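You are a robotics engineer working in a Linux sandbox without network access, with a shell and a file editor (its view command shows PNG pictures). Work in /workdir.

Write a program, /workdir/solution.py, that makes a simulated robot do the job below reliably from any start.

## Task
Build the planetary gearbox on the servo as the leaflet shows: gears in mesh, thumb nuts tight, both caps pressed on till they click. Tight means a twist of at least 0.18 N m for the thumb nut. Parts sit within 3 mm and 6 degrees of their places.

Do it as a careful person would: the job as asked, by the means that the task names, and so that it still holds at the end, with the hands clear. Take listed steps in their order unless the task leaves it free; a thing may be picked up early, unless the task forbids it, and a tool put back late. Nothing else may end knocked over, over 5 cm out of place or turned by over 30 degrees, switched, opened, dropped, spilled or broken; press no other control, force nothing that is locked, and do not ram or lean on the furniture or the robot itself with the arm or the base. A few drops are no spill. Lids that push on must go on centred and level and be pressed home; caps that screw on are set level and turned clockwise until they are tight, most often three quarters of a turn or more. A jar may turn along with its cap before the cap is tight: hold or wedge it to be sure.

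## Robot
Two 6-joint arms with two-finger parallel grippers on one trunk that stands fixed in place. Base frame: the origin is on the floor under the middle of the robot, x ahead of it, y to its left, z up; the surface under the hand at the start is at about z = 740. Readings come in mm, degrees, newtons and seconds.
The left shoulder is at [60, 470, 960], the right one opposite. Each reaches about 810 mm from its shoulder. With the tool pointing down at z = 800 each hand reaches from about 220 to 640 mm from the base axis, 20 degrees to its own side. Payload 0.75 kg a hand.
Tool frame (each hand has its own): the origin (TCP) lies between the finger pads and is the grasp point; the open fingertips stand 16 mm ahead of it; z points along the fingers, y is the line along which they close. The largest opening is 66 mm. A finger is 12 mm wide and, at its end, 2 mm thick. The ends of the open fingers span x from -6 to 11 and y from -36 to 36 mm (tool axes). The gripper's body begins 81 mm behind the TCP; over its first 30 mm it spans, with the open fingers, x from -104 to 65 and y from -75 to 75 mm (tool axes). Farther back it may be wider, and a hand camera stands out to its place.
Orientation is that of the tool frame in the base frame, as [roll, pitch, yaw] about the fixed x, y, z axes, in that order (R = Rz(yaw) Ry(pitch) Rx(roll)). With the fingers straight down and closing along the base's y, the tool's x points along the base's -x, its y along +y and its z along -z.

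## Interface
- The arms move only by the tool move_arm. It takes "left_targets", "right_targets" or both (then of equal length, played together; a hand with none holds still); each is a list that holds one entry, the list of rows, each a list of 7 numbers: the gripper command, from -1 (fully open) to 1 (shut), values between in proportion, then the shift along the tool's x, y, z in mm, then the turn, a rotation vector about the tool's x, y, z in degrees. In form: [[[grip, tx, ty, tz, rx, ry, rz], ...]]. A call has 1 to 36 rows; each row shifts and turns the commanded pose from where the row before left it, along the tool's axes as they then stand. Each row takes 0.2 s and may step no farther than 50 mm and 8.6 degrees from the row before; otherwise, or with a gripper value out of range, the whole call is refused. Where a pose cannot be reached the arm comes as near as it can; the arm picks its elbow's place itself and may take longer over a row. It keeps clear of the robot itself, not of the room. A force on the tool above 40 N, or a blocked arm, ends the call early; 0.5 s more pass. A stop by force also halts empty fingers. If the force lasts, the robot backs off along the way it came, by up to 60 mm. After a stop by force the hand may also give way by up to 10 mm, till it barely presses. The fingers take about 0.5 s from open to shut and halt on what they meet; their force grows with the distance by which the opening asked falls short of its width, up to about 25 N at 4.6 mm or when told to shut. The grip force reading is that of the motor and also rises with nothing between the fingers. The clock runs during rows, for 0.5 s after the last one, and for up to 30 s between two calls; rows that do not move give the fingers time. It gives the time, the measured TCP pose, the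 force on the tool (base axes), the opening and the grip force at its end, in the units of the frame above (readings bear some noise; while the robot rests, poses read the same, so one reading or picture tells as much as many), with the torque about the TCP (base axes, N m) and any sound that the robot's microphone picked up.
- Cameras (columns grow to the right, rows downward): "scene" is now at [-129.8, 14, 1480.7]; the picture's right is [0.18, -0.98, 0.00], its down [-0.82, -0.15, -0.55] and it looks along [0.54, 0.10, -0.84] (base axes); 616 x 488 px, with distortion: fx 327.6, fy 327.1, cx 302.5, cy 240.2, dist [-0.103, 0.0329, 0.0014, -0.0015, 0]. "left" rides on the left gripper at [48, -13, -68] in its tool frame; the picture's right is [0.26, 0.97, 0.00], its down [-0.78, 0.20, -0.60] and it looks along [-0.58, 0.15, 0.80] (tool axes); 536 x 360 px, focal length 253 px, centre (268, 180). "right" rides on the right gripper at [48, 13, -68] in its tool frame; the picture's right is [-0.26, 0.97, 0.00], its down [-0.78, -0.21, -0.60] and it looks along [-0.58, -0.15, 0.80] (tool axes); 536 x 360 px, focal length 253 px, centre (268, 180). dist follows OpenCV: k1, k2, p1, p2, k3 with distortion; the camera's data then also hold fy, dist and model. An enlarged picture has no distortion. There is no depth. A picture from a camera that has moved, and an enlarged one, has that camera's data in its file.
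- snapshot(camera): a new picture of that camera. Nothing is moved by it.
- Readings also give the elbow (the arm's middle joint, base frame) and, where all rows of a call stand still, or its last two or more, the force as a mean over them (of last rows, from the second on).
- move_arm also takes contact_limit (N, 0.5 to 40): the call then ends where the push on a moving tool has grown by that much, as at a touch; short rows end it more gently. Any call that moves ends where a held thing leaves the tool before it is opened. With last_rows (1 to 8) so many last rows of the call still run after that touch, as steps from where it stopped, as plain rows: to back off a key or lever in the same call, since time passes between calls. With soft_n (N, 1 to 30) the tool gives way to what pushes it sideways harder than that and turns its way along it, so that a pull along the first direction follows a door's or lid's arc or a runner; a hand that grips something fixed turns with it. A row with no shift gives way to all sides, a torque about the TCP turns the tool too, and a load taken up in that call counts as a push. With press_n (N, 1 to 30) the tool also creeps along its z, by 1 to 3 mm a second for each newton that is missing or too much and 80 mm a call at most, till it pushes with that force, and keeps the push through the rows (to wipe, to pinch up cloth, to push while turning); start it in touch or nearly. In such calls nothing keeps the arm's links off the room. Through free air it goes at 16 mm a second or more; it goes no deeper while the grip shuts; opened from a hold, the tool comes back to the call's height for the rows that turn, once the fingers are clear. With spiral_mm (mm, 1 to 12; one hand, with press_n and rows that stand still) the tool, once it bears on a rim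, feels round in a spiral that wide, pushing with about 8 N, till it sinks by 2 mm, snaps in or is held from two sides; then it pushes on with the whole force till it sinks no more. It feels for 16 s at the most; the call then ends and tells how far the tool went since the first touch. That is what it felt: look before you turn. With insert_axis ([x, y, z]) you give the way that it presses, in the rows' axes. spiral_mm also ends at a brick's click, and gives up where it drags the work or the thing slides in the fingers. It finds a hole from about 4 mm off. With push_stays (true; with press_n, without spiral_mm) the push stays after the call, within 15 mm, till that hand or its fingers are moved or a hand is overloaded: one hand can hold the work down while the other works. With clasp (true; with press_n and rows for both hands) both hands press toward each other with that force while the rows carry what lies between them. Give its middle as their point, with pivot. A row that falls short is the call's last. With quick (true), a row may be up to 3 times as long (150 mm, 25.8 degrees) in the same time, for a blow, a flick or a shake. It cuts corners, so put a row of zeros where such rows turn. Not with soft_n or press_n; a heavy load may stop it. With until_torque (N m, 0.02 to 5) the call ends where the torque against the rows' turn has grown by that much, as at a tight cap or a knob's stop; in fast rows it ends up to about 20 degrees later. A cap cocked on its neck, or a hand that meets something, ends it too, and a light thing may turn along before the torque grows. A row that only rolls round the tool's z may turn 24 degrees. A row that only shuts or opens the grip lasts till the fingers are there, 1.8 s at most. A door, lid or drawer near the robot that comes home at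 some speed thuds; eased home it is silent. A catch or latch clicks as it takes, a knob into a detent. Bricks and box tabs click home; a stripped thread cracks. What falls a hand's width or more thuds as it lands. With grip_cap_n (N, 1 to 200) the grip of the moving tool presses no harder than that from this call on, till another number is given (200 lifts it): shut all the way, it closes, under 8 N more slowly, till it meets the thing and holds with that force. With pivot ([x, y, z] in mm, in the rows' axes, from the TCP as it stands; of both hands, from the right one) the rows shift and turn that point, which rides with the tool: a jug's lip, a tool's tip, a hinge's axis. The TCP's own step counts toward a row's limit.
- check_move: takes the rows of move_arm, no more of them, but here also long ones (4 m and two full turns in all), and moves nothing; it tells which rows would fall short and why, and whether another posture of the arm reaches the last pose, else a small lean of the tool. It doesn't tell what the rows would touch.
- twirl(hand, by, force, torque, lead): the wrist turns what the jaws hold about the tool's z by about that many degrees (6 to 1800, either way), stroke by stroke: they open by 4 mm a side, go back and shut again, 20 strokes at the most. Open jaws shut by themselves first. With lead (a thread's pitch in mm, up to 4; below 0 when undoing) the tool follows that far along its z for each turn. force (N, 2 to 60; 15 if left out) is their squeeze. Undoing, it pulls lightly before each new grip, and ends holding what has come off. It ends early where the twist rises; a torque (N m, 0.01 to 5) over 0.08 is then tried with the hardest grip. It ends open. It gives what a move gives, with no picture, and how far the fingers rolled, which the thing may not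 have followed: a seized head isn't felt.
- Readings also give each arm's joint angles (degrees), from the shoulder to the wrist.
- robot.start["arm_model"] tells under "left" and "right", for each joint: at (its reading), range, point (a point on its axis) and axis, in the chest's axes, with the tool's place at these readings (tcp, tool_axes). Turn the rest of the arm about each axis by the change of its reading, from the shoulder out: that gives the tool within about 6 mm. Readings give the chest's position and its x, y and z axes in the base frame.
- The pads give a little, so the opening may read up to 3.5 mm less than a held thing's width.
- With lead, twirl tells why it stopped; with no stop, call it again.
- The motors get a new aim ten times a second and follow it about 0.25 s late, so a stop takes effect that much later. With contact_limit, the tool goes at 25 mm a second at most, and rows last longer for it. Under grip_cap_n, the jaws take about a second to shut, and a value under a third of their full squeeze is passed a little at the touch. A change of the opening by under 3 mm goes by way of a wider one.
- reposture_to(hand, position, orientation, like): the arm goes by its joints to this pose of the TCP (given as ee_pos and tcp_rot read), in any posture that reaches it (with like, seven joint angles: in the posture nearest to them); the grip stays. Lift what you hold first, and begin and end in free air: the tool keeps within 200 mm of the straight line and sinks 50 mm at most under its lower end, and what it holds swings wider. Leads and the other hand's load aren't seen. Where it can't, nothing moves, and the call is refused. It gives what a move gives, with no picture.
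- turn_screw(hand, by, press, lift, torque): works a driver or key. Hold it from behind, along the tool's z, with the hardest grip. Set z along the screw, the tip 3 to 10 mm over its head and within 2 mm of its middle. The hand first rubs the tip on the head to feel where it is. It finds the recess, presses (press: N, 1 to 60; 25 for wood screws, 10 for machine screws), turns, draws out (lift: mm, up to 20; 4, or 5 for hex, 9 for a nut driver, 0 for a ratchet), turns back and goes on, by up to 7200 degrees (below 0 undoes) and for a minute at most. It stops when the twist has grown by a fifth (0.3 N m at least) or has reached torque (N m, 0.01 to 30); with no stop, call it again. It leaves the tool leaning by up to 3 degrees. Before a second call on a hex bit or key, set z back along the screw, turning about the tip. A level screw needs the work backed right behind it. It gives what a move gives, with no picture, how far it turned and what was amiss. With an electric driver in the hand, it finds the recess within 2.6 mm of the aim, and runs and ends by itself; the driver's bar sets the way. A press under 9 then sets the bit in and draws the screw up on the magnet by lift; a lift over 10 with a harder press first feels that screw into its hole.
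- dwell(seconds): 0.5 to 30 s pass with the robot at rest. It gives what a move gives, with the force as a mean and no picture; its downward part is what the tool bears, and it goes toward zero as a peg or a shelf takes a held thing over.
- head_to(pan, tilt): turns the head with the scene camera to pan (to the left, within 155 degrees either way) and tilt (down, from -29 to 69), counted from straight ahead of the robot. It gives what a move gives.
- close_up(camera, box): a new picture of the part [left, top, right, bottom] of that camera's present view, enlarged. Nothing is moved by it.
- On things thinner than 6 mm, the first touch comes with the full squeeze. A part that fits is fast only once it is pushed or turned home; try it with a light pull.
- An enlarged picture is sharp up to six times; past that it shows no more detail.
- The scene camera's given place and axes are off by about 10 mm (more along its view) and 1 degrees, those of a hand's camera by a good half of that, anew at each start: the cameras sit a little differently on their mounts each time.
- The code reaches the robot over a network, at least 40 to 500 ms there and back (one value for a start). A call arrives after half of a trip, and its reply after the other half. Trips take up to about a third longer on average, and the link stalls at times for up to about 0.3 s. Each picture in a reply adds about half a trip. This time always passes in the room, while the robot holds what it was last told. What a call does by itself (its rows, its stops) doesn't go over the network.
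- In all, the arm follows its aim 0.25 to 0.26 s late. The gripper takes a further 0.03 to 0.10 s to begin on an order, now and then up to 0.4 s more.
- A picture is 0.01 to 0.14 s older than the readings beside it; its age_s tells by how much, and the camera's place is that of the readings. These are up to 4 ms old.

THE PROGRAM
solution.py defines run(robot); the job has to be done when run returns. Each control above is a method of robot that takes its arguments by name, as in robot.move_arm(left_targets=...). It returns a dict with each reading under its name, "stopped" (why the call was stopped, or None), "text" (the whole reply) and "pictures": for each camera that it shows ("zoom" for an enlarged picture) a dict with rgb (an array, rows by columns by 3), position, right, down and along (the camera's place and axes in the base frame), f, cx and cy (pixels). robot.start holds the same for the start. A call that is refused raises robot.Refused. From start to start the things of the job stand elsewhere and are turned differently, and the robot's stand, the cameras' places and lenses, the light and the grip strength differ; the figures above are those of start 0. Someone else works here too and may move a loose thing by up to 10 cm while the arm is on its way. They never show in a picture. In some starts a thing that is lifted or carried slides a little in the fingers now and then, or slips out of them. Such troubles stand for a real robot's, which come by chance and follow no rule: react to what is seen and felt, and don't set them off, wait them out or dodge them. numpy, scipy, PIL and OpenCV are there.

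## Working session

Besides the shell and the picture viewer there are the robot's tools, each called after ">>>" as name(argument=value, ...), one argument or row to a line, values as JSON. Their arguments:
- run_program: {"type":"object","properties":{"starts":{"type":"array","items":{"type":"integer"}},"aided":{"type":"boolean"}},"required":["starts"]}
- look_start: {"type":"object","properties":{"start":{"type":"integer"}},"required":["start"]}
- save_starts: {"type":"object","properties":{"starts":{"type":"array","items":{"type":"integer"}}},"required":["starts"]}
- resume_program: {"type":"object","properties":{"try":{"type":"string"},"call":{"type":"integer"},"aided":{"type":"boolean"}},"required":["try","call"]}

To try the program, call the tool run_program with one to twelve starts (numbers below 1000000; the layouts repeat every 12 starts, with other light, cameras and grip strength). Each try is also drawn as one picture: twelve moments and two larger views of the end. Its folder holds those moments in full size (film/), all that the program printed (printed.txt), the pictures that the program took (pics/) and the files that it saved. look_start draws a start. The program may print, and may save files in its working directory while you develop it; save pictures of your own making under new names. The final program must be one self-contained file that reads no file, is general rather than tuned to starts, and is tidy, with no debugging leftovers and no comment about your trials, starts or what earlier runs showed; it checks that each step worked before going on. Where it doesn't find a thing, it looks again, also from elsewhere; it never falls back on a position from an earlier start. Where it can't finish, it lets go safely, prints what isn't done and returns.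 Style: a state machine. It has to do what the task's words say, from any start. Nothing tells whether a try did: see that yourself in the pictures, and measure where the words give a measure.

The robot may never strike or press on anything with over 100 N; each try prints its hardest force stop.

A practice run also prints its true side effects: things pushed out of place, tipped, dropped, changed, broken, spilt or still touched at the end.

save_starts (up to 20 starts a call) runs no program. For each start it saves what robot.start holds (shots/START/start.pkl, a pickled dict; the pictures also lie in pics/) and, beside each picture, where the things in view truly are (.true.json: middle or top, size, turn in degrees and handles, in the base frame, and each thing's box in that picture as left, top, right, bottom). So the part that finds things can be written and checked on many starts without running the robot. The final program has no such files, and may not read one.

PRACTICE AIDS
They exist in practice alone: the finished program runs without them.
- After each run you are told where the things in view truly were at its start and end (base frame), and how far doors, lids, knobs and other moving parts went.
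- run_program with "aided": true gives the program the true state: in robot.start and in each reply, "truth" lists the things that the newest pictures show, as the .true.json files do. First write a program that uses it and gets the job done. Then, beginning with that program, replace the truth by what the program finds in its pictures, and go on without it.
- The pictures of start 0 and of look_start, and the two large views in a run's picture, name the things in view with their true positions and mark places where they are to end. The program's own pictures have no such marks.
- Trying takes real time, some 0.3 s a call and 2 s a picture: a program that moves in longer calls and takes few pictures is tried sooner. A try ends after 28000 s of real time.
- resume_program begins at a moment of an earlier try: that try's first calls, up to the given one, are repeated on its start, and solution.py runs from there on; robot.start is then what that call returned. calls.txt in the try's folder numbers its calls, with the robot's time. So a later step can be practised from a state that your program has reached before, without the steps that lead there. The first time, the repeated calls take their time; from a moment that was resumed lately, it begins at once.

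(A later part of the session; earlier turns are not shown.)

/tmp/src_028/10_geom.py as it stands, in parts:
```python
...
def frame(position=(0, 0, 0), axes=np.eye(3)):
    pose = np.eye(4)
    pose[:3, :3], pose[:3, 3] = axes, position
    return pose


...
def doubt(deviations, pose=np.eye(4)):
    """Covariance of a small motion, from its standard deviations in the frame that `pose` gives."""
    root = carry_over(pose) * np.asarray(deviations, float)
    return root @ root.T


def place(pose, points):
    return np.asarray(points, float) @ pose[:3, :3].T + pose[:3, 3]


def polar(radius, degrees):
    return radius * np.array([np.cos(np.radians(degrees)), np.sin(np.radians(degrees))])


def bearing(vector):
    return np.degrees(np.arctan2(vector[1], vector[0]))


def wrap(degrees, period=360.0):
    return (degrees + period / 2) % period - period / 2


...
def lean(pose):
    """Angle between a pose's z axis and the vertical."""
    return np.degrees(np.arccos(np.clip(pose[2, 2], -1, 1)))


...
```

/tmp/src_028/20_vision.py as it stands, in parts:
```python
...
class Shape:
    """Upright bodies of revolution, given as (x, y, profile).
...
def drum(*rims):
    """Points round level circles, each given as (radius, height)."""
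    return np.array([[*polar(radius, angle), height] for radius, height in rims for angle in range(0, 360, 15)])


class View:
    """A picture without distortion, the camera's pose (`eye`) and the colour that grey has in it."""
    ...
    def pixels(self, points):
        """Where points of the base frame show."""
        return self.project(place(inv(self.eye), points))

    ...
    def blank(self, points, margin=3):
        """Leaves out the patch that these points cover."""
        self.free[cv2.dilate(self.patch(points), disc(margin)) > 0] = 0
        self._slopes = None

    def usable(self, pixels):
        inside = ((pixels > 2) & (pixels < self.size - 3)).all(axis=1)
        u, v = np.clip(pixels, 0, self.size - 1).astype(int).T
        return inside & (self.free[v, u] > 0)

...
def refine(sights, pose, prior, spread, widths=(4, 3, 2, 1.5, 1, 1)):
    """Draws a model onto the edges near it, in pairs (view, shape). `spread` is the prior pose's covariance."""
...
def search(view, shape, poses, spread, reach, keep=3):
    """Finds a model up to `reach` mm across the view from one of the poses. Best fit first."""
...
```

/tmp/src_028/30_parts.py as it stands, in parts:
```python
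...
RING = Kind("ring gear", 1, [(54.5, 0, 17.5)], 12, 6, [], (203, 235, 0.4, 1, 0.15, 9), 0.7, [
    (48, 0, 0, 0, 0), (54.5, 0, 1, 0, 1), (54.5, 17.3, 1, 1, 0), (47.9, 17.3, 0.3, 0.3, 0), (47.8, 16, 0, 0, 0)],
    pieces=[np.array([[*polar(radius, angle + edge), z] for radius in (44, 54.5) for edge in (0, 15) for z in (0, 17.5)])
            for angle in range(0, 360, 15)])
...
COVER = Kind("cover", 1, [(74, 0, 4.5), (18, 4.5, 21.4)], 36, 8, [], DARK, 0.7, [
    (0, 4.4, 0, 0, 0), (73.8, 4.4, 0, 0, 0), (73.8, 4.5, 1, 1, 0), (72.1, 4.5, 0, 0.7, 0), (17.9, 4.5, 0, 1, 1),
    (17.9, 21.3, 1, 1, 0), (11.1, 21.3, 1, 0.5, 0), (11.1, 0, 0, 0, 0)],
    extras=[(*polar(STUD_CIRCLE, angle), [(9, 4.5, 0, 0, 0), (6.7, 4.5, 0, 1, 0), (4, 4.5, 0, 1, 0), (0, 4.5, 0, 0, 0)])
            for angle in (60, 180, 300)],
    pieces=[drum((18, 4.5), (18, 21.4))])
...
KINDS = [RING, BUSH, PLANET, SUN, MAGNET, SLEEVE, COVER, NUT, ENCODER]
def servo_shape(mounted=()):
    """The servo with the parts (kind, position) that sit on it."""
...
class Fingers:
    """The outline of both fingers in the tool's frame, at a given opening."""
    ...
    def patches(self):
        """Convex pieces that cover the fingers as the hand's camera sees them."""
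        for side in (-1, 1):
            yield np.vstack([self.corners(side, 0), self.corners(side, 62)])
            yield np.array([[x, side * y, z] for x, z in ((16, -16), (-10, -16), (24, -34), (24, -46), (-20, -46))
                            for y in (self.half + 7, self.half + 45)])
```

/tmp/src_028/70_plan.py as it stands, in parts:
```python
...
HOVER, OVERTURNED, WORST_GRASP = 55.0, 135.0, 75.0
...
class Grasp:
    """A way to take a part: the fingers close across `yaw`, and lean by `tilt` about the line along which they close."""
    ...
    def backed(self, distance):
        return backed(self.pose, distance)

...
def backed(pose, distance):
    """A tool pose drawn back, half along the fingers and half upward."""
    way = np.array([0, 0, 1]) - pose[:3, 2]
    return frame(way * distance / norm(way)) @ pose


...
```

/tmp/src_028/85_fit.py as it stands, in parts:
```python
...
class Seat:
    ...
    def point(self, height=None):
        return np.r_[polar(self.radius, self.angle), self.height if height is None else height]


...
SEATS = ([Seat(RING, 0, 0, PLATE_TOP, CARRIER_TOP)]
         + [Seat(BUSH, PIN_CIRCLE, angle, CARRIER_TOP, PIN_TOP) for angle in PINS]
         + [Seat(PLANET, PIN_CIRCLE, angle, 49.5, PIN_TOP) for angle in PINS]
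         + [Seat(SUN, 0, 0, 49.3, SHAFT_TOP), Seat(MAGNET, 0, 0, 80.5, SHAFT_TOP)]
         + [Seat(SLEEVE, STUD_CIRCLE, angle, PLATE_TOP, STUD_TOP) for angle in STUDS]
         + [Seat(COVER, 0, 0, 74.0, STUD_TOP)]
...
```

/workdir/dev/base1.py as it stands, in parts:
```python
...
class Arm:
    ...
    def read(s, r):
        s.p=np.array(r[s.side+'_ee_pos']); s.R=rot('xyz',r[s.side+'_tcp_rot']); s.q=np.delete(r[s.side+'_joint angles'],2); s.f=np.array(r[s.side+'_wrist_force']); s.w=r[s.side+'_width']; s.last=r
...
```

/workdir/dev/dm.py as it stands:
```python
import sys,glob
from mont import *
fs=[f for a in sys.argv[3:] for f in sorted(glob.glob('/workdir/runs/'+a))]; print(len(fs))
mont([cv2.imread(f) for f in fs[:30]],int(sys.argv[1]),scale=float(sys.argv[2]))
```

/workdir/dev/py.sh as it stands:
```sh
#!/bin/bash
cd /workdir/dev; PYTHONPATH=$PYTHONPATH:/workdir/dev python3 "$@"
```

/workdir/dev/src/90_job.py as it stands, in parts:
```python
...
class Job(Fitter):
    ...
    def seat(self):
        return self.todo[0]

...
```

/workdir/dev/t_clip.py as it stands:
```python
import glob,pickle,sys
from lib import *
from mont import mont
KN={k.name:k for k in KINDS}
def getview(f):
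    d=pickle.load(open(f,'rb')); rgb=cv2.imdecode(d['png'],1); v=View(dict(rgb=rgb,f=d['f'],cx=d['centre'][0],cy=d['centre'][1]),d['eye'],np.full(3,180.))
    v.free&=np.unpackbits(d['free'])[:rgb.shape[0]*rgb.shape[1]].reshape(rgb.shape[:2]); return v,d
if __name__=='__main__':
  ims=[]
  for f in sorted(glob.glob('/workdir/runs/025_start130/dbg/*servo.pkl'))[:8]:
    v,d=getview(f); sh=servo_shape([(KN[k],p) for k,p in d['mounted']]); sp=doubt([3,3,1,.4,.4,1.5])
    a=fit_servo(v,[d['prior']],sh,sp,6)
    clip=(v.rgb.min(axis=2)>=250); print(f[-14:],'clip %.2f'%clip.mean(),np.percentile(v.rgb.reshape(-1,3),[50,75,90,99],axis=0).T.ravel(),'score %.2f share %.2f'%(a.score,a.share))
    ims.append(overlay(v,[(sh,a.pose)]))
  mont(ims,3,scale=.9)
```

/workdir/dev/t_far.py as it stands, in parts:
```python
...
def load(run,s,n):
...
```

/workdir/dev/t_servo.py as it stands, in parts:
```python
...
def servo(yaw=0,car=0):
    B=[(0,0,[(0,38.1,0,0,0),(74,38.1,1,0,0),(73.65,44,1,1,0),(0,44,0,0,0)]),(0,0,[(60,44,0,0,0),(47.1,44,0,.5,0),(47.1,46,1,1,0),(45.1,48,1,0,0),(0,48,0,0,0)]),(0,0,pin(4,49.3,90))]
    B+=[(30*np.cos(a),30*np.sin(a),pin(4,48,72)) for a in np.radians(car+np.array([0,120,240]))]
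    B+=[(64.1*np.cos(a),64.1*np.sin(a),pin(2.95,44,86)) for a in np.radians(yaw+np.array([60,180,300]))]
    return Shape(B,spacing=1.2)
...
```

```bash
cd /workdir/dev; grep -n "def fit_servo" -A12 src/50_calib.py; grep -n "def doubt" -B1 -A6 src/10_geom.py; ls -d /workdir/runs/02[4-8]* | tr '\n' ' '; cat > t_seat.py <<'EOF'
from t_clip import *
import os,time
from multiprocessing import Pool
def cases(runs):
    for r in runs:
        for f in sorted(glob.glob(f'/workdir/runs/{r}_start*/dbg/*_seated.pkl')):
            n=int(os.path.basename(f)[:4]); g=os.path.join(os.path.dirname(f),'%04d_servo.pkl'%(n-1))
            if os.path.exists(g): yield f,g
def get(f,g):
    v,d=getview(f); w,e=getview(g); mounted=[(KN[k],p) for k,p in e['mounted']]
    kind=KN[d['kind']]; seats=[s for s in SEATS if s.kind is kind]; seat=seats[min(sum(k is kind for k,_ in mounted),len(seats)-1)]
    return v,w,mounted,seat,d['servo'],e
def shapes(mounted,seat,heights):
    solids=[(x-seat.point()[0],y-seat.point()[1],r,b,t) for x,y,r,b,t in servo_shape(mounted).solids]
    for h in heights:
        yield h,Shape(seat.kind.bodies,[(x,y,r,low-h,high-h) for x,y,r,low,high in solids],seat.kind.shape.spacing)
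def out(v,servo,seat,fits):
    fit=max(fits,key=lambda f:f.evidence); off=(inv(servo)@v.eye@fit.pose)[:3,3]-seat.point()
    return (fit.score,norm(off[:2]),off[2],lean(v.eye@fit.pose))
def A(v,w,mounted,seat,servo,e):
    fits=[]
    for h,sh in shapes(mounted,seat,np.arange(seat.height-1.5,seat.entry+2,1.5)):
        prior=inv(v.eye)@servo@frame(seat.point(h)); fits.append(refine([(v,sh)],prior,prior,doubt([.4,.4,1.5,.7,.7,.5]),(3,2,1.5,1)))
    return out(v,servo,seat,fits)
def mk(lat,up,reach,step):
  def B(v,w,mounted,seat,servo,e):
    fits=[]
    for h,sh in shapes(mounted,seat,np.arange(seat.height,seat.entry+2,step)):
        prior=inv(v.eye)@servo@frame(seat.point(h)); fits+=search(v,sh,[prior],doubt([lat,lat,up,.7,.7,.5]),reach,2)
    return out(v,servo,seat,fits)
  return B
V=dict(A=A,B=mk(.6,1.5,3,3),C=mk(1.0,1.5,3,3))
def one(a):
    c=get(*a)
    if c[3].kind is RING: return None
    return a[0][14:-11],c[3].kind.name,{k:fn(*c) for k,fn in V.items()}
if __name__=='__main__':
    t=time.time()
    R=[r for r in Pool(2).map(one,list(cases(sys.argv[1:]))) if r]; pickle.dump(R,open('/tmp/seat.pkl','wb')); print(len(R),time.time()-t)
    for kind in KINDS[1:]:
        for k in V:
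            a=np.array([r[2][k] for r in R if r[1]==kind.name]); ok=(a[:,0]>.43)&(a[:,1]<2.2)&(a[:,3]<2.8)
            print(kind.name[:7].ljust(8),k,len(a),'rej',(~ok).sum(),'score',np.percentile(a[:,0],[0,5,50]),'lat',np.percentile(a[ok,1],[50,100]),'rise',np.percentile(a[ok,2],[0,5,50,95,100]),'>2:',(a[ok,2]>2).sum())
EOF
OMP_NUM_THREADS=1 python3 t_seat.py 025 028
```

```text
22:def fit_servo(view, poses, shape, spread, reach):
23-    """The best fit of the servo near poses that are given in the base frame."""
24-    fits = search(view, shape, [inv(view.eye) @ pose for pose in poses], spread, reach)
25-    fits = [refine([(view, shape)], fit.pose, fit.pose, spread, (5, 3, 2, 1.5, 1, 1)) for fit in fits[:2]]
26-    return max(fits, key=lambda fit: fit.score * fit.share)
27-
28-
29-def plate_colour(view, servo):
30-    """The colour that the servo's grey plate has in a picture."""
31-    pixels = view.pixels(place(servo, drum((56, PLATE_TOP), (60, PLATE_TOP), (69, PLATE_TOP))))
32-    columns, rows = pixels[view.usable(pixels)].round().astype(int).T
33-    return np.median(view.rgb[rows, columns], axis=0)
34-
33-
34:def doubt(deviations, pose=np.eye(4)):
35-    """Covariance of a small motion, from its standard deviations in the frame that `pose` gives."""
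36-    root = carry_over(pose) * np.asarray(deviations, float)
37-    return root @ root.T
38-
39-
40-def place(pose, points):
/workdir/runs/025_start112 /workdir/runs/025_start113 /workdir/runs/025_start115 /workdir/runs/025_start117 /workdir/runs/025_start119 /workdir/runs/025_start120 /workdir/runs/025_start121 /workdir/runs/025_start122 /workdir/runs/025_start123 /workdir/runs/025_start126 /workdir/runs/025_start128 /workdir/runs/025_start130 /workdir/runs/026_start119 /workdir/runs/027_start112 /workdir/runs/027_start113 /workdir/runs/027_start115 /workdir/runs/027_start119 /workdir/runs/027_start121 /workdir/runs/027_start130 /workdir/runs/028_start140 /workdir/runs/028_start141 /workdir/runs/028_start142 /workdir/runs/028_start143 /workdir/runs/028_start144 /workdir/runs/028_start145 /workdir/runs/028_start146 /workdir/runs/028_start147 /workdir/runs/028_start148 /workdir/runs/028_start149 /workdir/runs/028_start150 /workdir/runs/028_start151 301 193.23490357398987
flanged  A 69 rej 0 score [0.58 0.65 0.72] lat [0.34 0.78] rise [-1.98 -1.1   0.04  1.23  1.96] >2: 0
flanged  B 69 rej 0 score [0.57 0.65 0.73] lat [0.5  1.27] rise [-0.88 -0.56  0.82  2.23  2.82] >2: 5
flanged  C 69 rej 0 score [0.57 0.65 0.72] lat [0.49 1.21] rise [-0.91 -0.51  0.64  2.34  3.  ] >2: 9
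planet   A 61 rej 0 score [0.5  0.55 0.64] lat [0.46 0.74] rise [-1.05 -0.57  0.35  0.86  6.17] >2: 1
planet   B 61 rej 0 score [0.53 0.56 0.64] lat [0.56 1.03] rise [-1.04 -0.19  0.42  1.04  6.7 ] >2: 1
planet   C 61 rej 0 score [0.52 0.56 0.65] lat [0.59 1.  ] rise [-1.03 -0.4   0.39  1.06  6.4 ] >2: 1
sun gea  A 18 rej 0 score [0.64 0.67 0.69] lat [0.34 0.77] rise [-0.13  0.1   0.54  1.2   1.62] >2: 0
sun gea  B 18 rej 0 score [0.65 0.67 0.7 ] lat [0.41 0.88] rise [-0.01  0.1   0.56  1.09  1.42] >2: 0
sun gea  C 18 rej 0 score [0.65 0.67 0.7 ] lat [0.44 0.94] rise [0.07 0.16 0.64 1.27 1.45] >2: 0
magnet   A 27 rej 1 score [0.38 0.66 0.77] lat [0.63 0.99] rise [-0.95 -0.86 -0.24  1.1   1.22] >2: 0
magnet   B 27 rej 0 score [0.66 0.74 0.78] lat [0.71 1.38] rise [-3.53 -0.68  0.02  1.09  1.33] >2: 0
magnet   C 27 rej 0 score [0.67 0.74 0.78] lat [0.74 1.52] rise [-3.23 -0.72 -0.03  1.14  1.41] >2: 0
spacer   A 55 rej 4 score [0.29 0.41 0.81] lat [0.46 1.44] rise [-1.82 -1.71 -1.05  0.09  2.66] >2: 1
spacer   B 55 rej 1 score [0.35 0.55 0.81] lat [0.6  1.58] rise [-2.21 -1.63 -1.15 -0.24  0.17] >2: 0
spacer   C 55 rej 1 score [0.35 0.59 0.81] lat [0.61 1.77] rise [-2.33 -1.71 -1.12 -0.23  0.03] >2: 0
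cover    A 14 rej 0 score [0.78 0.8  0.84] lat [1.02 1.94] rise [-3.3  -2.95 -1.67 -1.12 -0.81] >2: 0
cover    B 14 rej 0 score [0.79 0.81 0.84] lat [1.08 2.05] rise [-3.11 -2.88 -1.63 -1.07 -0.79] >2: 0
cover    C 14 rej 0 score [0.8  0.81 0.84] lat [1.12 2.15] rise [-3.08 -2.86 -1.63 -1.1  -0.79] >2: 0
thumb n  A 41 rej 8 score [0.09 0.11 0.65] lat [0.72 1.35] rise [-3.58 -2.92 -1.81 -0.22 -0.04] >2: 0
thumb n  B 41 rej 7 score [0.41 0.58 0.65] lat [0.78 2.14] rise [-2.96 -2.82 -1.82 -0.26 -0.05] >2: 0
thumb n  C 41 rej 7 score [0.41 0.59 0.66] lat [0.82 2.2 ] rise [-2.85 -2.82 -1.86 -0.31 -0.07] >2: 0
encoder  A 16 rej 1 score [0.29 0.63 0.81] lat [0.49 1.73] rise [-1.93 -1.71 -0.67  0.89  1.41] >2: 0
encoder  B 16 rej 0 score [0.77 0.77 0.81] lat [0.63 1.81] rise [-4.93 -2.53 -0.74  0.85  1.47] >2: 0
encoder  C 16 rej 0 score [0.77 0.77 0.81] lat [0.64 1.84] rise [-4.89 -2.54 -0.77  0.84  1.48] >2: 0
```

```bash
cd /workdir/dev; cat > /tmp/p.py <<'EOF'
s=open('/workdir/dev/t_seat.py').read()
s=s.replace("def mk(lat,up,reach,step):","def mk(lat,up,reach,step,keep=2):").replace("np.arange(seat.height,seat.entry+2,step)","np.arange(seat.height-1.5,seat.entry+2,step)").replace("reach,2)","reach,keep)")
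s=s.replace("V=dict(A=A,B=mk(.6,1.5,3,3),C=mk(1.0,1.5,3,3))","V=dict(D=mk(.5,1.5,3,1.5,1),E=mk(.5,1.5,3,2,2))").replace("a[:,1]<2.2","a[:,1]<3.5")
open('/workdir/dev/t_seat.py','w').write(s)
EOF
python3 /tmp/p.py; (OMP_NUM_THREADS=1 python3 t_seat.py 025 028 > /tmp/seat.txt 2>&1 &); f(){ awk -v a=$2 -v b=$3 '$1>=a && $1<=b' /workdir/runs/028_start$1/log.txt | grep -v "settle\|survey\|board\|track\|==" | sed 's/  */ /g' | cut -c1-${4:-150}; echo; }; f 143 462 512; f 143 596 630; grep "seated cover" /workdir/runs/028_start143/log.txt;  python3 dm.py 4 0.8 '028_start143/dbg/04[67]*_load.jpg' '028_start143/dbg/04[78]*_servo.jpg' '028_start143/dbg/050*_load.jpg' '028_start143/dbg/050*_servo.jpg' '028_start143/dbg/06[012]*_load.jpg' '028_start143/dbg/06[012]*_servo.jpg'
```

```text
 462 812.3 landing 10.77 [314. 24. 737.11] [62.13 46.66 75.88 2.22 44.43 -6.1 ]
 465 817.4 load 0.86 0.41 shift [-0.7 -0.14 -0.23 -0.04 0.21 -0.06] pose [-0.21 0. -0.98 4.04 -0.13 26.09]
 467 820.8 put down [-0.27 -0.59 0.48 -0.06 -0.15 -0.38] [-2.1 -3.6 3.1]
 469 824.9 grasp left cover [314. 24. 747.81] -60.34 0 0.14 line_up
 474 836.3 inspect cover 0.72 moved [0.88 1.11 0.76] lean 0.56 z -8.24 ('gearbox c', [317.0, 25.0, 751.0], 0, -149.0)
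 477 841.5 gripped 35.20 32.80 [ 0.09 -1.19 0.42 0.07 0. 0.1 ]
 481 849.5 load 0.82 0.40 shift [-0.83 0.1 -0.2 0.07 0.23 0.09] pose [-0. -0. -1. 0.63 0.09 23.37]
 482 849.5 servo 0.48 0.40 shift [ 0.74 -0.91 1.07 0.54 0.38 0.16]
 484 856.9 lower cover 81.44 0.00 foot [ 0.87 -0.16 85.24] lean 0.26 [-0.4 0.5 12.8] 35.20
 485 863.6 lower cover 79.24 1.20 foot [ 2.13 -1.22 85.25] lean 0.84 [ 1.8 -1. 4.1] 35.20
 486 870.2 lower cover 79.25 2.40 foot [ 1.95 -1.66 85.02] lean 0.56 [ 0.9 -1.6 2.7] 35.20
 487 876.9 lower cover 79.02 3.60 foot [ 1.67 -0.67 84.75] lean 0.64 [ 1.9 -1.5 0.5] 35.20
 487 876.9 TROUBLE the cover does not go on
 504 897.7 load 0.82 0.39 shift [ 0.09 0.07 -0.57 -0.24 1.02 0.04] pose [-0.02 -0. -1. 0.92 0.21 22.79]
 505 897.7 servo 0.48 0.40 shift [ 0.75 -0.21 1.31 0.62 0.49 0.02]
 508 907.3 lower cover 79.91 0.00 foot [ 0.95 0.02 85.51] lean 0.47 [-0.5 0.5 9.7] 35.20
 509 913.9 lower cover 79.51 1.20 foot [ 1.47 -0.74 85.49] lean 0.77 [ 4.1 -2.6 2. ] 35.20
 510 920.6 lower cover 79.49 2.40 foot [ 0.84 -0.69 85.11] lean 0.46 [ 2.5 -2.3 1.6] 35.20
 511 927.2 lower cover 79.11 3.60 foot [ 1.18 -1.32 84.99] lean 0.76 [ 2.9 -1.9 3.8] 35.20
 511 927.2 TROUBLE the cover does not go on

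 605 1095.3 landing 6.73 [314. 324. 737.11] [ 29.13 17.86 134.62 1.58 25.26 5.27]
 608 1106.1 load 0.82 0.39 shift [-0.1 -0.09 -0.17 -0.01 0.94 -0.1 ] pose [-0.05 -0.01 -1. 2.13 0.19 22.91]
 610 1109.7 put down [-1.82 -0.35 -1.3 0.03 -0.29 0.05] [-0.8 2.4 15.8]
 612 1113.8 grasp left cover [314. 324. 747.81] -29.91 0 0.14 line_up
 615 1116.3 inspect cover 0.87 moved [ 1.05 -1.26 1.11] lean 0.59 z -7.89 ('gearbox c', [317.0, 323.0, 751.0], 0, -97.0)
 619 1123.2 gripped 35.30 33.00 [-0.87 0.14 0.52 0.06 -0.11 0.1 ]
 623 1129.8 load 0.81 0.43 shift [-0.37 -0.02 -0.25 0.02 0.09 0.23] pose [-0. -0. -1. 2.06 -0.02 23.22]
 624 1129.8 servo 0.51 0.42 shift [-0.62 -0.07 1.23 0.59 0.31 -0.25]
 628 1138.7 lower cover 83.01 0.00 foot [-1.04 0.66 85.12] lean 0.09 [-1.6 -0.2 5.2] 35.30
 629 1140.7 lower cover 76.12 0.00 foot [-0.21 0.47 76.7 ] lean 0.23 [ 0.4 -1.1 0.2] 34.80
 630 1142.5 lower cover 70.50 0.00 foot [-0.25 0.53 73.31] lean 0.09 [-1.6 1.6 7.5] 34.80

 634 1146.9 seated cover 0.85 252.13 0.92 [-0.92  0.69 -1.82] 0.59
7
```

View /tmp/m.png

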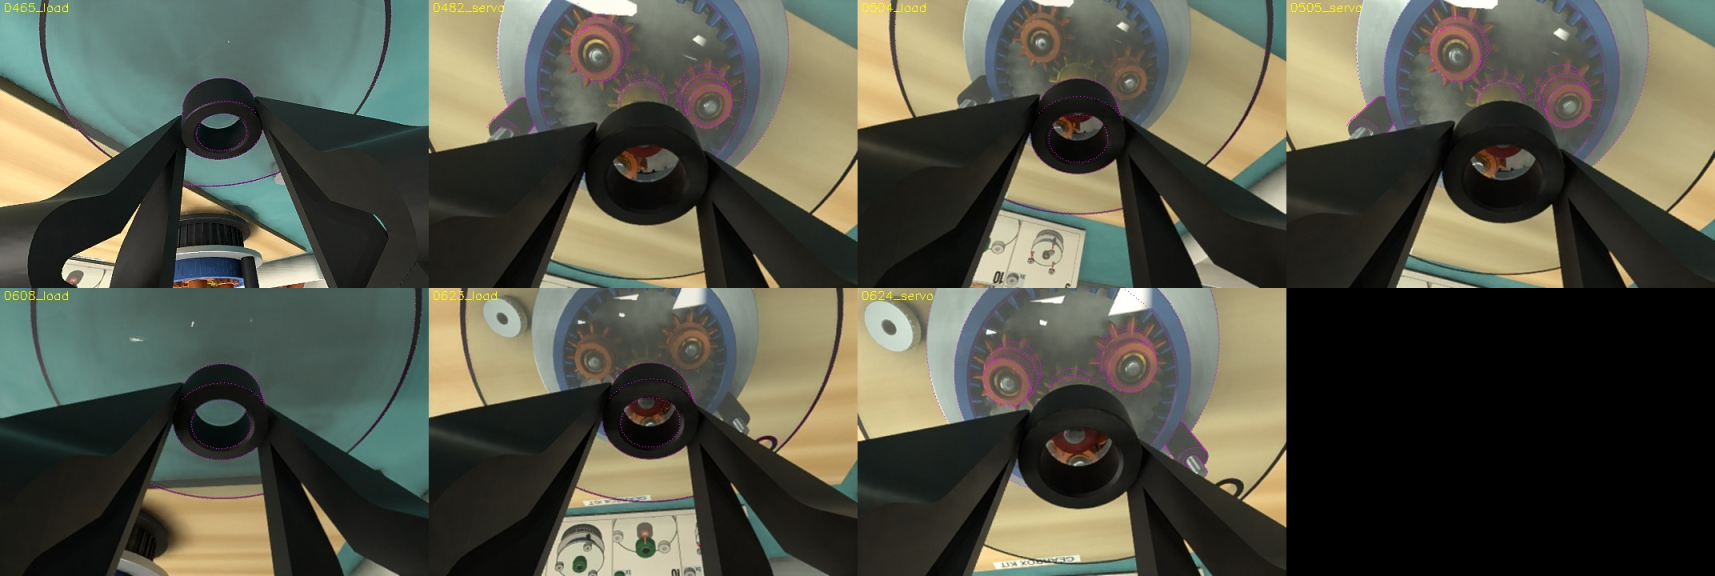

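```bash
cd /workdir/dev; cat > t_cy.py <<'EOF'
from t_clip import *
import os
ims=[]
for f in sorted(glob.glob('/workdir/runs/02[578]_start*/dbg/*_part.pkl')):
    d=pickle.load(open(f,'rb'))
    if d.get('kind')!='cover' or not d.get('truth'): continue
    v,d=getview(f); P=v.eye@d['poses'][0]; t=d['truth'][0]
    holes=place(P,[(*polar(64,a),4.5) for a in (60,180,300)]); px=v.pixels(holes)
    print(f[14:-9],'err %.1f'%wrap(bearing(P[:3,0])-t[3]-90,120),'prior err %.1f'%wrap(bearing(d['prior'][:3,0])-t[3]-90,120),'holes',v.usable(px).sum(), 'tilt',t[2])
EOF
python3 t_cy.py; python3 dm.py 4 0.8 '028_start143/dbg/04[57]*_part.jpg' '028_start143/dbg/05*_part.jpg' '028_start143/dbg/061*_part.jpg'
```

```text
027_start113/dbg/0631 err 0.5 prior err 0.5 holes 2 tilt 0
027_start113/dbg/0699 err 0.6 prior err 1.6 holes 2 tilt 4
027_start115/dbg/0618 err -0.0 prior err -0.1 holes 2 tilt 0
027_start115/dbg/0638 err 0.1 prior err 0.2 holes 2 tilt 0
027_start115/dbg/0766 err -0.2 prior err -0.5 holes 2 tilt 4
027_start119/dbg/0944 err -0.4 prior err -0.4 holes 2 tilt 0
027_start119/dbg/0988 err -0.1 prior err 0.0 holes 1 tilt 3
027_start130/dbg/0518 err 0.3 prior err 0.2 holes 2 tilt 0
027_start130/dbg/0544 err 0.3 prior err 0.2 holes 2 tilt 0
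028_start140/dbg/0412 err -0.1 prior err -0.1 holes 2 tilt 0
028_start140/dbg/0433 err -0.2 prior err -0.3 holes 2 tilt 0
028_start140/dbg/0452 err -0.1 prior err 0.3 holes 3 tilt 0
028_start141/dbg/0523 err 0.0 prior err 0.1 holes 2 tilt 0
028_start141/dbg/0542 err -0.3 prior err -0.2 holes 2 tilt 0
028_start142/dbg/0535 err 0.3 prior err 0.2 holes 2 tilt 0
028_start142/dbg/0553 err 0.3 prior err -0.0 holes 1 tilt 0
028_start143/dbg/0454 err -0.6 prior err -0.6 holes 1 tilt 0
028_start143/dbg/0474 err -8.6 prior err -0.1 holes 1 tilt 0
028_start143/dbg/0534 err -18.2 prior err -10.1 holes 2 tilt 0
028_start143/dbg/0615 err -0.1 prior err -23.2 holes 1 tilt 0
028_start144/dbg/0425 err 0.4 prior err 0.3 holes 2 tilt 0
028_start144/dbg/0442 err 0.1 prior err 0.6 holes 2 tilt 0
028_start145/dbg/0473 err -0.9 prior err -0.7 holes 2 tilt 0
028_start145/dbg/0492 err -0.5 prior err -0.7 holes 3 tilt 0
028_start146/dbg/0497 err -0.1 prior err -0.1 holes 2 tilt 0
028_start146/dbg/0517 err -0.8 prior err -0.9 holes 1 tilt 0
028_start148/dbg/0512 err -0.5 prior err -0.8 holes 2 tilt 0
028_start148/dbg/0531 err -0.8 prior err -0.8 holes 3 tilt 0
028_start149/dbg/0553 err 0.3 prior err 0.4 holes 2 tilt 0
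028_start149/dbg/0573 err -0.0 prior err 0.1 holes 2 tilt 0
028_start150/dbg/0471 err -0.2 prior err -0.2 holes 2 tilt 0
028_start150/dbg/0488 err 0.1 prior err 0.1 holes 3 tilt 0
028_start151/dbg/0501 err -0.3 prior err -0.3 holes 2 tilt 0
028_start151/dbg/0518 err -0.0 prior err -0.0 holes 2 tilt 0
4
```

View /tmp/m.png

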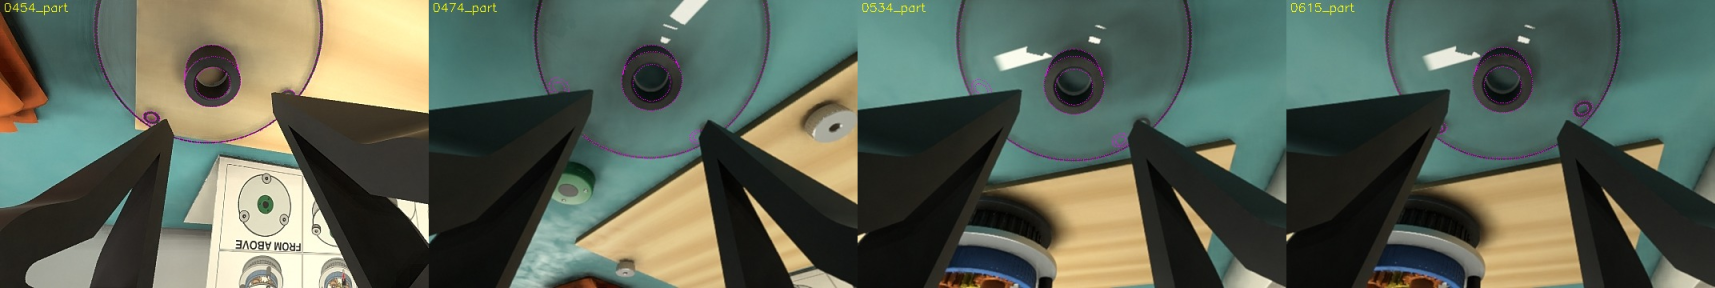

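```bash
cd /workdir/dev; cat /tmp/seat.txt; cat src/40_arm.py
```

```text
# ---------------------------------------------------------------- the arms

TOOL_LENGTH, FOREARM, UPPER_ARM, WRIST_REACH = 199.72, 300.0, np.array([59.5, 0.0, 300.0]), 599.0
FINGERS_DOWN = np.diag([-1.0, 1.0, -1.0])
OPEN_WIDTH, FINGERTIP = 66.0, np.array([0.0, 0.0, 16.0])
JOINT_LOW = np.array([-170, -95, 26, -120, 14, -168.0])
JOINT_HIGH = np.array([170, 69, 165, 120, 122, 168.0])
FRICTION = np.array([0.14, 0, 0.38, 0.18, 0.25, 0.25])    # degrees by which a moving joint trails its command
GIVE = np.array([0, 0.18, 0.28, 0, 0, 0])                 # degrees by which a joint yields to 1 N m
SHOULDER_DROOP, SHOULDER_FRICTION, ELBOW_DROOP = -0.00245, 0.00175, -0.38    # the first two per mm of the wrist's reach


class Arm:
    """One arm: its kinematics with calibrated errors, its camera, and moves that allow for friction."""

    def __init__(self, robot, side):
        self.robot, self.side = robot, side
        self.sign = -1 if side == "left" else 1
        self.shoulder = np.add(robot.start["chest position"], robot.start["arm_model"][side]["point"][1])
        self.offsets = np.zeros(6)
        self.heading = np.zeros(6)
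        self.grip = -1.0
        self.held = None
        self.clicked = self.out_of_step = False
        self._read(robot.start)
        self.command = self.forward(self.joints)
        picture = robot.start["pictures"][side]
        self.camera = Camera(robot, side, picture)
        self.mount = self.stated_mount = inv(self.command) @ camera_pose(picture)

    # kinematics

    def forward(self, joints):
        a, b, c, d, e, f = np.radians(joints)
        axes = about_z(self.sign * a) @ about_y(b)
        elbow = self.shoulder + axes @ UPPER_ARM
        axes = axes @ about_y(c)
        wrist = elbow + FOREARM * axes[:, 2]
        axes = axes @ about_z(self.sign * d) @ about_y(e) @ about_z(self.sign * f)
        return frame(wrist + TOOL_LENGTH * axes[:, 2], axes)

    def inverse(self, pose):
        """Joint angles for a pose; the arm is stretched out where the pose is too far away."""
        wrist = pose[:3, 3] - TOOL_LENGTH * pose[:3, 2] - self.shoulder
        upper, crook = norm(UPPER_ARM), np.arctan2(UPPER_ARM[0], UPPER_ARM[2])
        bend = np.arccos(np.clip((wrist @ wrist - upper ** 2 - FOREARM ** 2) / (2 * upper * FOREARM), -1, 1))
        swing = np.arctan2(wrist[1], wrist[0])
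        lift = (np.arctan2(np.hypot(*wrist[:2]), wrist[2]) - crook
                - np.arctan2(FOREARM * np.sin(bend), upper + FOREARM * np.cos(bend)))
        hand = (about_z(swing) @ about_y(lift + bend + crook)).T @ pose[:3, :3]
        return np.degrees([self.sign * swing, lift, bend + crook, self.sign * np.arctan2(hand[1, 2], hand[0, 2]),
                           np.arccos(np.clip(hand[2, 2], -1, 1)), self.sign * np.arctan2(hand[2, 1], -hand[2, 0])])

    def solve(self, pose):
        """The joint readings at which the tool truly has this pose."""
        return self.inverse(pose) - self.offsets

    def reaches(self, pose, spare=0.0):
        """Whether the joints stay within their ranges; `spare` degrees below zero widen these."""
        joints = self.solve(pose)
        return bool((joints >= JOINT_LOW + spare).all() and (joints <= JOINT_HIGH - min(spare, 0) / 2).all())

    def within_reach(self, pose):
        """A pose, drawn in toward the shoulder if the arm would be all but stretched there."""
        wrist = pose[:3, 3] - TOOL_LENGTH * pose[:3, 2] - self.shoulder
        excess = np.hypot(*wrist[:2]) - np.sqrt(max(WRIST_REACH ** 2 - wrist[2] ** 2, 0))
        return frame((*polar(-max(excess, 0), bearing(wrist)), 0)) @ pose

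    def distance(self, point):
        return np.hypot(*(point[:2] - self.shoulder[:2]))

    def stance(self, point, tilt=0.0, roll=0.0):
        """A tool pose with the fingers down, tilted outward and rolled; at roll 0 the camera is on the near side."""
        swing = bearing(np.asarray(point) - self.shoulder)
        return frame(point, rot("z", swing) @ rot("y", -tilt) @ rot("z", roll) @ FINGERS_DOWN)

    def _attitude(self, pose):
        axes = rot("z", -bearing(pose[:3, 3] - self.shoulder)) @ pose[:3, :3] @ FINGERS_DOWN
        return Rotation.from_matrix(axes).as_euler("XYZ", degrees=True)

    def _with_attitude(self, point, attitude):
        return frame(point, rot("z", bearing(point - self.shoulder)) @ rot("XYZ", attitude) @ FINGERS_DOWN)

    @property
    def tool(self):
        return self.forward(self.joints + self.offsets)

    # readings

    def _polish(self, joints, pose):
        """Joint angles that agree with a pose reading, which has finer steps than they have."""
        here = self.forward(joints)
        rows = np.array([gap(here, self.forward(joints + 0.01 * unit)) * 100 for unit in np.eye(6)]).T
        return joints + np.linalg.solve(rows.T @ rows + 0.3 * np.eye(6), rows.T @ gap(here, pose))

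    def _read(self, reply):
        side = self.side
        pose = frame(reply[side + "_ee_pos"], rot("xyz", reply[side + "_tcp_rot"]))
        self.joints = self._polish(np.delete(reply[side + "_joint angles"], 2), pose)
        self.width = reply[side + "_width"]
        self.force = np.array(reply[side + "_wrist_force"])
        self.twist = self.tool[:3, 2] @ reply[side + "_moment"]
        for sound in re.findall("snap|click|pop", "".join(re.findall("heard:.*", reply["text"]))):
            self.clicked = sound != "pop"
        self.reply = reply

    # moves

    def lead(self, joints):
        """How far the command must lie beyond a joint's angle for it to get there, against weight and friction."""
        reach = 306 * np.sin(np.radians(joints[1] + 11.2)) + FOREARM * np.sin(np.radians(joints[1] + joints[2]))
        shoulder = reach * (SHOULDER_DROOP + self.heading[1] * SHOULDER_FRICTION)
        return self.heading * FRICTION + [0, shoulder, ELBOW_DROOP, 0, 0, 0]

    def send(self, commands, stride=48.0, **options):
        """Plays commanded poses as rows of at most `stride` mm. Tells whether all of them ran."""
        rows = []
        for command in commands:
            step = gap(self.command, command)
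            count = int(max(norm(step[:3]) / stride, norm(step[3:]) / 8.4)) + 1
            for k in range(count, 0, -1):
                step = gap(self.command, command) / k
                rows.append([float(self.grip), *map(float, step)])
                self.command = self.command @ nudge(step)
        return self._play(rows, **options)

    def _play(self, rows, **options):
        for first in range(0, len(rows), 36):
            self._read(self.robot.move_arm(**{self.side + "_targets": [rows[first:first + 36]]}, **options))
            if self.reply["stopped"] or "out of reach" in self.reply["text"]:
                self.heading, self.command, self.out_of_step = np.zeros(6), self.forward(self.joints), True
                return False
        return True

    def follow(self, path, still=0, **options):
        """Goes through joint readings, leading each joint by the amount that friction holds it back."""
        last, aim, commands = self.joints, self.inverse(self.command), []
        for joints in path:
            moving = np.abs(joints - last) > 0.04
            self.heading = np.where(moving, np.sign(joints - last), self.heading)
            last = np.where(moving, joints, last)
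            aim = np.where(moving, joints + self.lead(joints), aim)
            aim[2] = max(aim[2], 15)
            commands.append(self.forward(aim))
        return self.send(commands + commands[-1:] * still, **options)

    def roll(self, degrees, rate=24.0, **options):
        """Turns the hand about its own axis by `rate` degrees a row. Tells whether all rows ran."""
        count = int(abs(degrees) / rate) + 1
        self.command = self.command @ nudge([0, 0, 0, 0, 0, degrees])
        return self._play([[float(self.grip), 0, 0, 0, 0, 0, float(degrees / count)]] * count, **options)

    def press(self, newtons):
        """Pushes straight down on what the tool touches, by bending the joints that bear such a force."""
        levers = np.array([self.tool[2, 3] - self.forward(self.joints + self.offsets + 0.01 * unit)[2, 3] for unit in np.eye(6)])
        bend = GIVE * newtons * levers / 1000 / np.radians(0.01)
        self.heading[1:3] = 1
        start = self.inverse(self.command)
        goal = np.where(GIVE > 0, self.joints + self.lead(self.joints) + bend, start)
        return self.send([self.forward(start + (goal - start) * share) for share in (0.25, 0.5, 0.75, 1, 1, 1)])

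    def line(self, start, goal, step=40.0, turn=7.0):
        """Tool poses along a straight line."""
        first, last = self._attitude(start), self._attitude(goal)
        run = goal[:3, 3] - start[:3, 3]
        count = int(max(norm(run) / step, norm(last - first) / turn)) + 1
        return [self._with_attitude(start[:3, 3] + share * run, first + share * (last - first))
                for share in np.arange(1, count + 1) / count]

    def move(self, *goals, step=40.0, ease=4.0):
        """Goes through free air by straight lines, slowly over the last `ease` mm."""
        stops = [self.tool, *goals]
        if not self.reaches(goals[-1], -9):
            raise Trouble(f"the {self.side} arm cannot get there")
        path = [self.solve(pose) for start, goal in zip(stops, goals) for pose in self.line(start, goal, step)]
        before = path[-2] if len(path) > 1 else self.joints
        length = max(norm(gap(self.forward(before), self.forward(path[-1])) * [1, 1, 1, 2, 2, 2]), 1e-6)
        if length > 2 * ease:
            path[-1:-1] = [path[-1] + (before - path[-1]) * ease * k / length for k in (1.0, 0.3)]
        if not self.follow(path, still=1):
            raise Trouble(f"the {self.side} arm was stopped on its way")

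    def settle(self, goal, across=0.6, along=1.5, tries=6):
        """Corrects small errors until the fingertips are within the given mm of the goal, sideways and in height."""
        if self.out_of_step:
            self.synchronise()
        trims = np.zeros(6)
        for attempt in range(tries):
            miss = place(self.tool, FINGERTIP) - place(goal, FINGERTIP)
            twist = norm(gap(self.tool, goal)[3:])
            log("   settle", miss, twist, self.solve(goal) - self.joints, self.heading.astype(int))  #D
            if max(np.hypot(*miss[:2]) / across, abs(miss[2]) / along, twist / 1.2) < 1 + 0.12 * attempt:
                return
            joints = self._cheapest(goal)
            asked = joints - self.joints
            trims *= (trims * asked > 0) & (np.abs(asked) > 0.04)
            self.follow([joints + trims], still=1, stride=9)
            short = np.clip(joints - self.joints, -0.5, 0.5)
            trims = np.where(short * asked > 0.6 * np.minimum(asked ** 2, 0.25), np.clip(trims + 0.7 * short, -0.5, 0.5), 0)
        if norm(place(self.tool, FINGERTIP) - place(goal, FINGERTIP)) > across + along + 3:
            raise Trouble(f"the {self.side} hand is held off its aim")

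    def _cheapest(self, goal):
        """Joint readings that bring the fingertips to the goal while the wrist, which sticks and slips, stays as it is."""
        joints = self.solve(goal)
        keep = np.abs(joints - self.joints) < [0, 0, 0, 0.45, 0.45, 0.6]
        joints = np.where(keep, self.joints, joints)
        tips = [place(self.forward(joints + self.offsets + 0.01 * unit), FINGERTIP) for unit in np.eye(7, 6, -1)[:4]]
        rows = (np.array(tips[1:]) - tips[0]).T * 100
        joints[:3] += np.linalg.solve(rows.T @ rows + 0.05 * np.eye(3), rows.T @ (place(goal, FINGERTIP) - tips[0]))
        return joints

    def synchronise(self):
        """Makes the commanded pose known again, by naming it outright. For free air only."""
        self.heading, self.out_of_step = np.zeros(6), False
        self.command = command = self.forward(self.joints + self.lead(self.joints))
        self._read(self.robot.reposture_to(
            hand=self.side, position=command[:3, 3].tolist(), like=self.reply[self.side + "_joint angles"],
            orientation=Rotation.from_matrix(command[:3, :3]).as_euler("xyz", degrees=True).tolist()))

    def relax(self):
        """Takes all push out of the joints, leaving the tool where it is."""
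        self.heading = np.zeros(6)
        self.send([self.forward(self.joints + self.lead(self.joints))], stride=9)

    def jaws(self, width, **options):
        """Opens the fingers to a width, or shuts them with width 0."""
        self.grip = 1 - 2 * min(width, OPEN_WIDTH) / OPEN_WIDTH
        self.send([self.command] * 2, **options)

    def look(self, point=None, radius=0.0):
        """A picture from the hand's camera with the fingers left out, enlarged round a ball where one is given."""
        view = self.camera.look(self.tool @ self.mount, point, radius)
        for patch in Fingers(self.width).patches():
            view.blank(place(inv(self.mount), patch), 1.5 * view.f / self.camera.focal)
        return view
```

```bash
cd /workdir/dev; cat > /tmp/t.py <<'EOF'
from t_far import *
c=load('028','143','469')
p=[p for p in c.parts if p.kind is COVER][0]; p.pose=frame(p.pose[:3,3])
for arm in c.arms:
  for tilt in (0,34):
    print(arm.side,tilt)
    for yaw in range(-60,61,10):
        g=Grasp(arm,p,yaw,tilt); s=''
        for pose,w in ((g.backed(HOVER),50),(g.pose,35)):
            v=View(dict(rgb=np.zeros((360,536,3),np.uint8),f=253,cx=268,cy=180),pose@arm.mount,np.ones(3))
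            for q in Fingers(w).patches(): v.blank(place(inv(arm.mount),q))
            v.blank(place(inv(v.eye)@p.pose,COVER.pieces[0]))
            s+=' '+str([round(v.usable(v.pixels(place(p.pose@frame((*polar(64,a),4.5)),drum((5.5,0))))).mean(),1) for a in (60,180,300)])
        print('  ',yaw,round(bearing(inv(g.grip)[:3,0])),s.replace('np.float64',''))
EOF
./py.sh /tmp/t.py
```

```text
left 0
   -60 120  [(1.0), (0.1), (1.0)] [(1.0), (0.2), (1.0)]
   -50 130  [(1.0), (0.0), (1.0)] [(1.0), (0.0), (1.0)]
   -40 140  [(1.0), (0.0), (1.0)] [(1.0), (0.0), (0.7)]
   -30 150  [(1.0), (0.0), (0.8)] [(0.9), (0.0), (0.0)]
   -20 160  [(1.0), (0.0), (0.0)] [(0.0), (0.0), (0.0)]
   -10 170  [(0.3), (0.0), (0.0)] [(0.0), (0.0), (0.0)]
   0 180  [(0.3), (0.0), (0.0)] [(0.0), (0.0), (0.0)]
   10 -170  [(0.8), (0.0), (1.0)] [(0.0), (0.0), (0.0)]
   20 -160  [(1.0), (0.0), (1.0)] [(0.5), (0.0), (0.0)]
   30 -150  [(1.0), (0.2), (1.0)] [(1.0), (0.3), (0.9)]
   40 -140  [(1.0), (0.8), (1.0)] [(1.0), (0.9), (1.0)]
   50 -130  [(1.0), (1.0), (0.7)] [(1.0), (1.0), (0.8)]
   60 -120  [(1.0), (1.0), (0.1)] [(1.0), (1.0), (0.2)]
left 34
   -60 120  [(1.0), (0.0), (1.0)] [(0.7), (0.0), (0.0)]
   -50 130  [(1.0), (0.0), (1.0)] [(1.0), (0.0), (0.4)]
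   -40 140  [(1.0), (0.0), (1.0)] [(1.0), (0.0), (0.2)]
   -30 150  [(1.0), (0.0), (1.0)] [(1.0), (0.0), (0.0)]
   -20 160  [(1.0), (0.0), (1.0)] [(1.0), (0.0), (0.0)]
   -10 170  [(1.0), (0.0), (1.0)] [(0.3), (0.0), (0.0)]
   0 180  [(1.0), (0.0), (1.0)] [(0.0), (0.0), (0.0)]
   10 -170  [(1.0), (0.0), (1.0)] [(0.0), (0.0), (0.7)]
   20 -160  [(1.0), (0.0), (1.0)] [(0.0), (0.0), (1.0)]
   30 -150  [(1.0), (0.0), (0.6)] [(0.2), (0.2), (1.0)]
   40 -140  [(1.0), (0.0), (0.0)] [(0.0), (0.3), (1.0)]
   50 -130  [(1.0), (0.4), (0.0)] [(0.0), (0.5), (0.7)]
   60 -120  [(1.0), (1.0), (0.0)] [(0.0), (0.7), (0.0)]
right 0
   -60 120  [(0.5), (1.0), (1.0)] [(0.5), (1.0), (1.0)]
   -50 130  [(1.0), (1.0), (1.0)] [(1.0), (1.0), (1.0)]
   -40 140  [(1.0), (1.0), (1.0)] [(1.0), (1.0), (1.0)]
   -30 150  [(1.0), (0.5), (1.0)] [(0.9), (0.5), (1.0)]
   -20 160  [(1.0), (0.0), (1.0)] [(0.0), (0.0), (0.2)]
   -10 170  [(1.0), (0.0), (0.4)] [(0.0), (0.0), (0.0)]
   0 180  [(0.0), (0.0), (0.0)] [(0.0), (0.0), (0.0)]
   10 -170  [(0.0), (0.0), (0.5)] [(0.0), (0.0), (0.0)]
   20 -160  [(0.2), (0.0), (1.0)] [(0.0), (0.0), (0.0)]
   30 -150  [(1.0), (0.0), (1.0)] [(0.0), (0.0), (0.8)]
   40 -140  [(1.0), (0.0), (1.0)] [(0.8), (0.0), (1.0)]
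   50 -130  [(1.0), (0.0), (1.0)] [(1.0), (0.0), (1.0)]
   60 -120  [(1.0), (0.5), (1.0)] [(1.0), (0.5), (1.0)]
right 34
   -60 120  [(0.0), (1.0), (1.0)] [(0.5), (1.0), (0.0)]
   -50 130  [(0.0), (0.8), (1.0)] [(1.0), (1.0), (0.0)]
   -40 140  [(0.4), (0.0), (1.0)] [(1.0), (1.0), (0.1)]
   -30 150  [(1.0), (0.0), (1.0)] [(1.0), (0.8), (0.2)]
   -20 160  [(1.0), (0.0), (1.0)] [(1.0), (0.3), (0.0)]
   -10 170  [(1.0), (0.0), (1.0)] [(0.6), (0.0), (0.0)]
   0 180  [(1.0), (0.0), (1.0)] [(0.0), (0.0), (0.0)]
   10 -170  [(1.0), (0.0), (1.0)] [(0.0), (0.0), (0.5)]
   20 -160  [(1.0), (0.0), (1.0)] [(0.0), (0.0), (1.0)]
   30 -150  [(1.0), (0.0), (1.0)] [(0.0), (0.0), (1.0)]
   40 -140  [(1.0), (0.0), (1.0)] [(0.3), (0.0), (1.0)]
   50 -130  [(1.0), (0.0), (1.0)] [(0.3), (0.0), (1.0)]
   60 -120  [(1.0), (0.0), (1.0)] [(0.0), (0.5), (1.0)]
```

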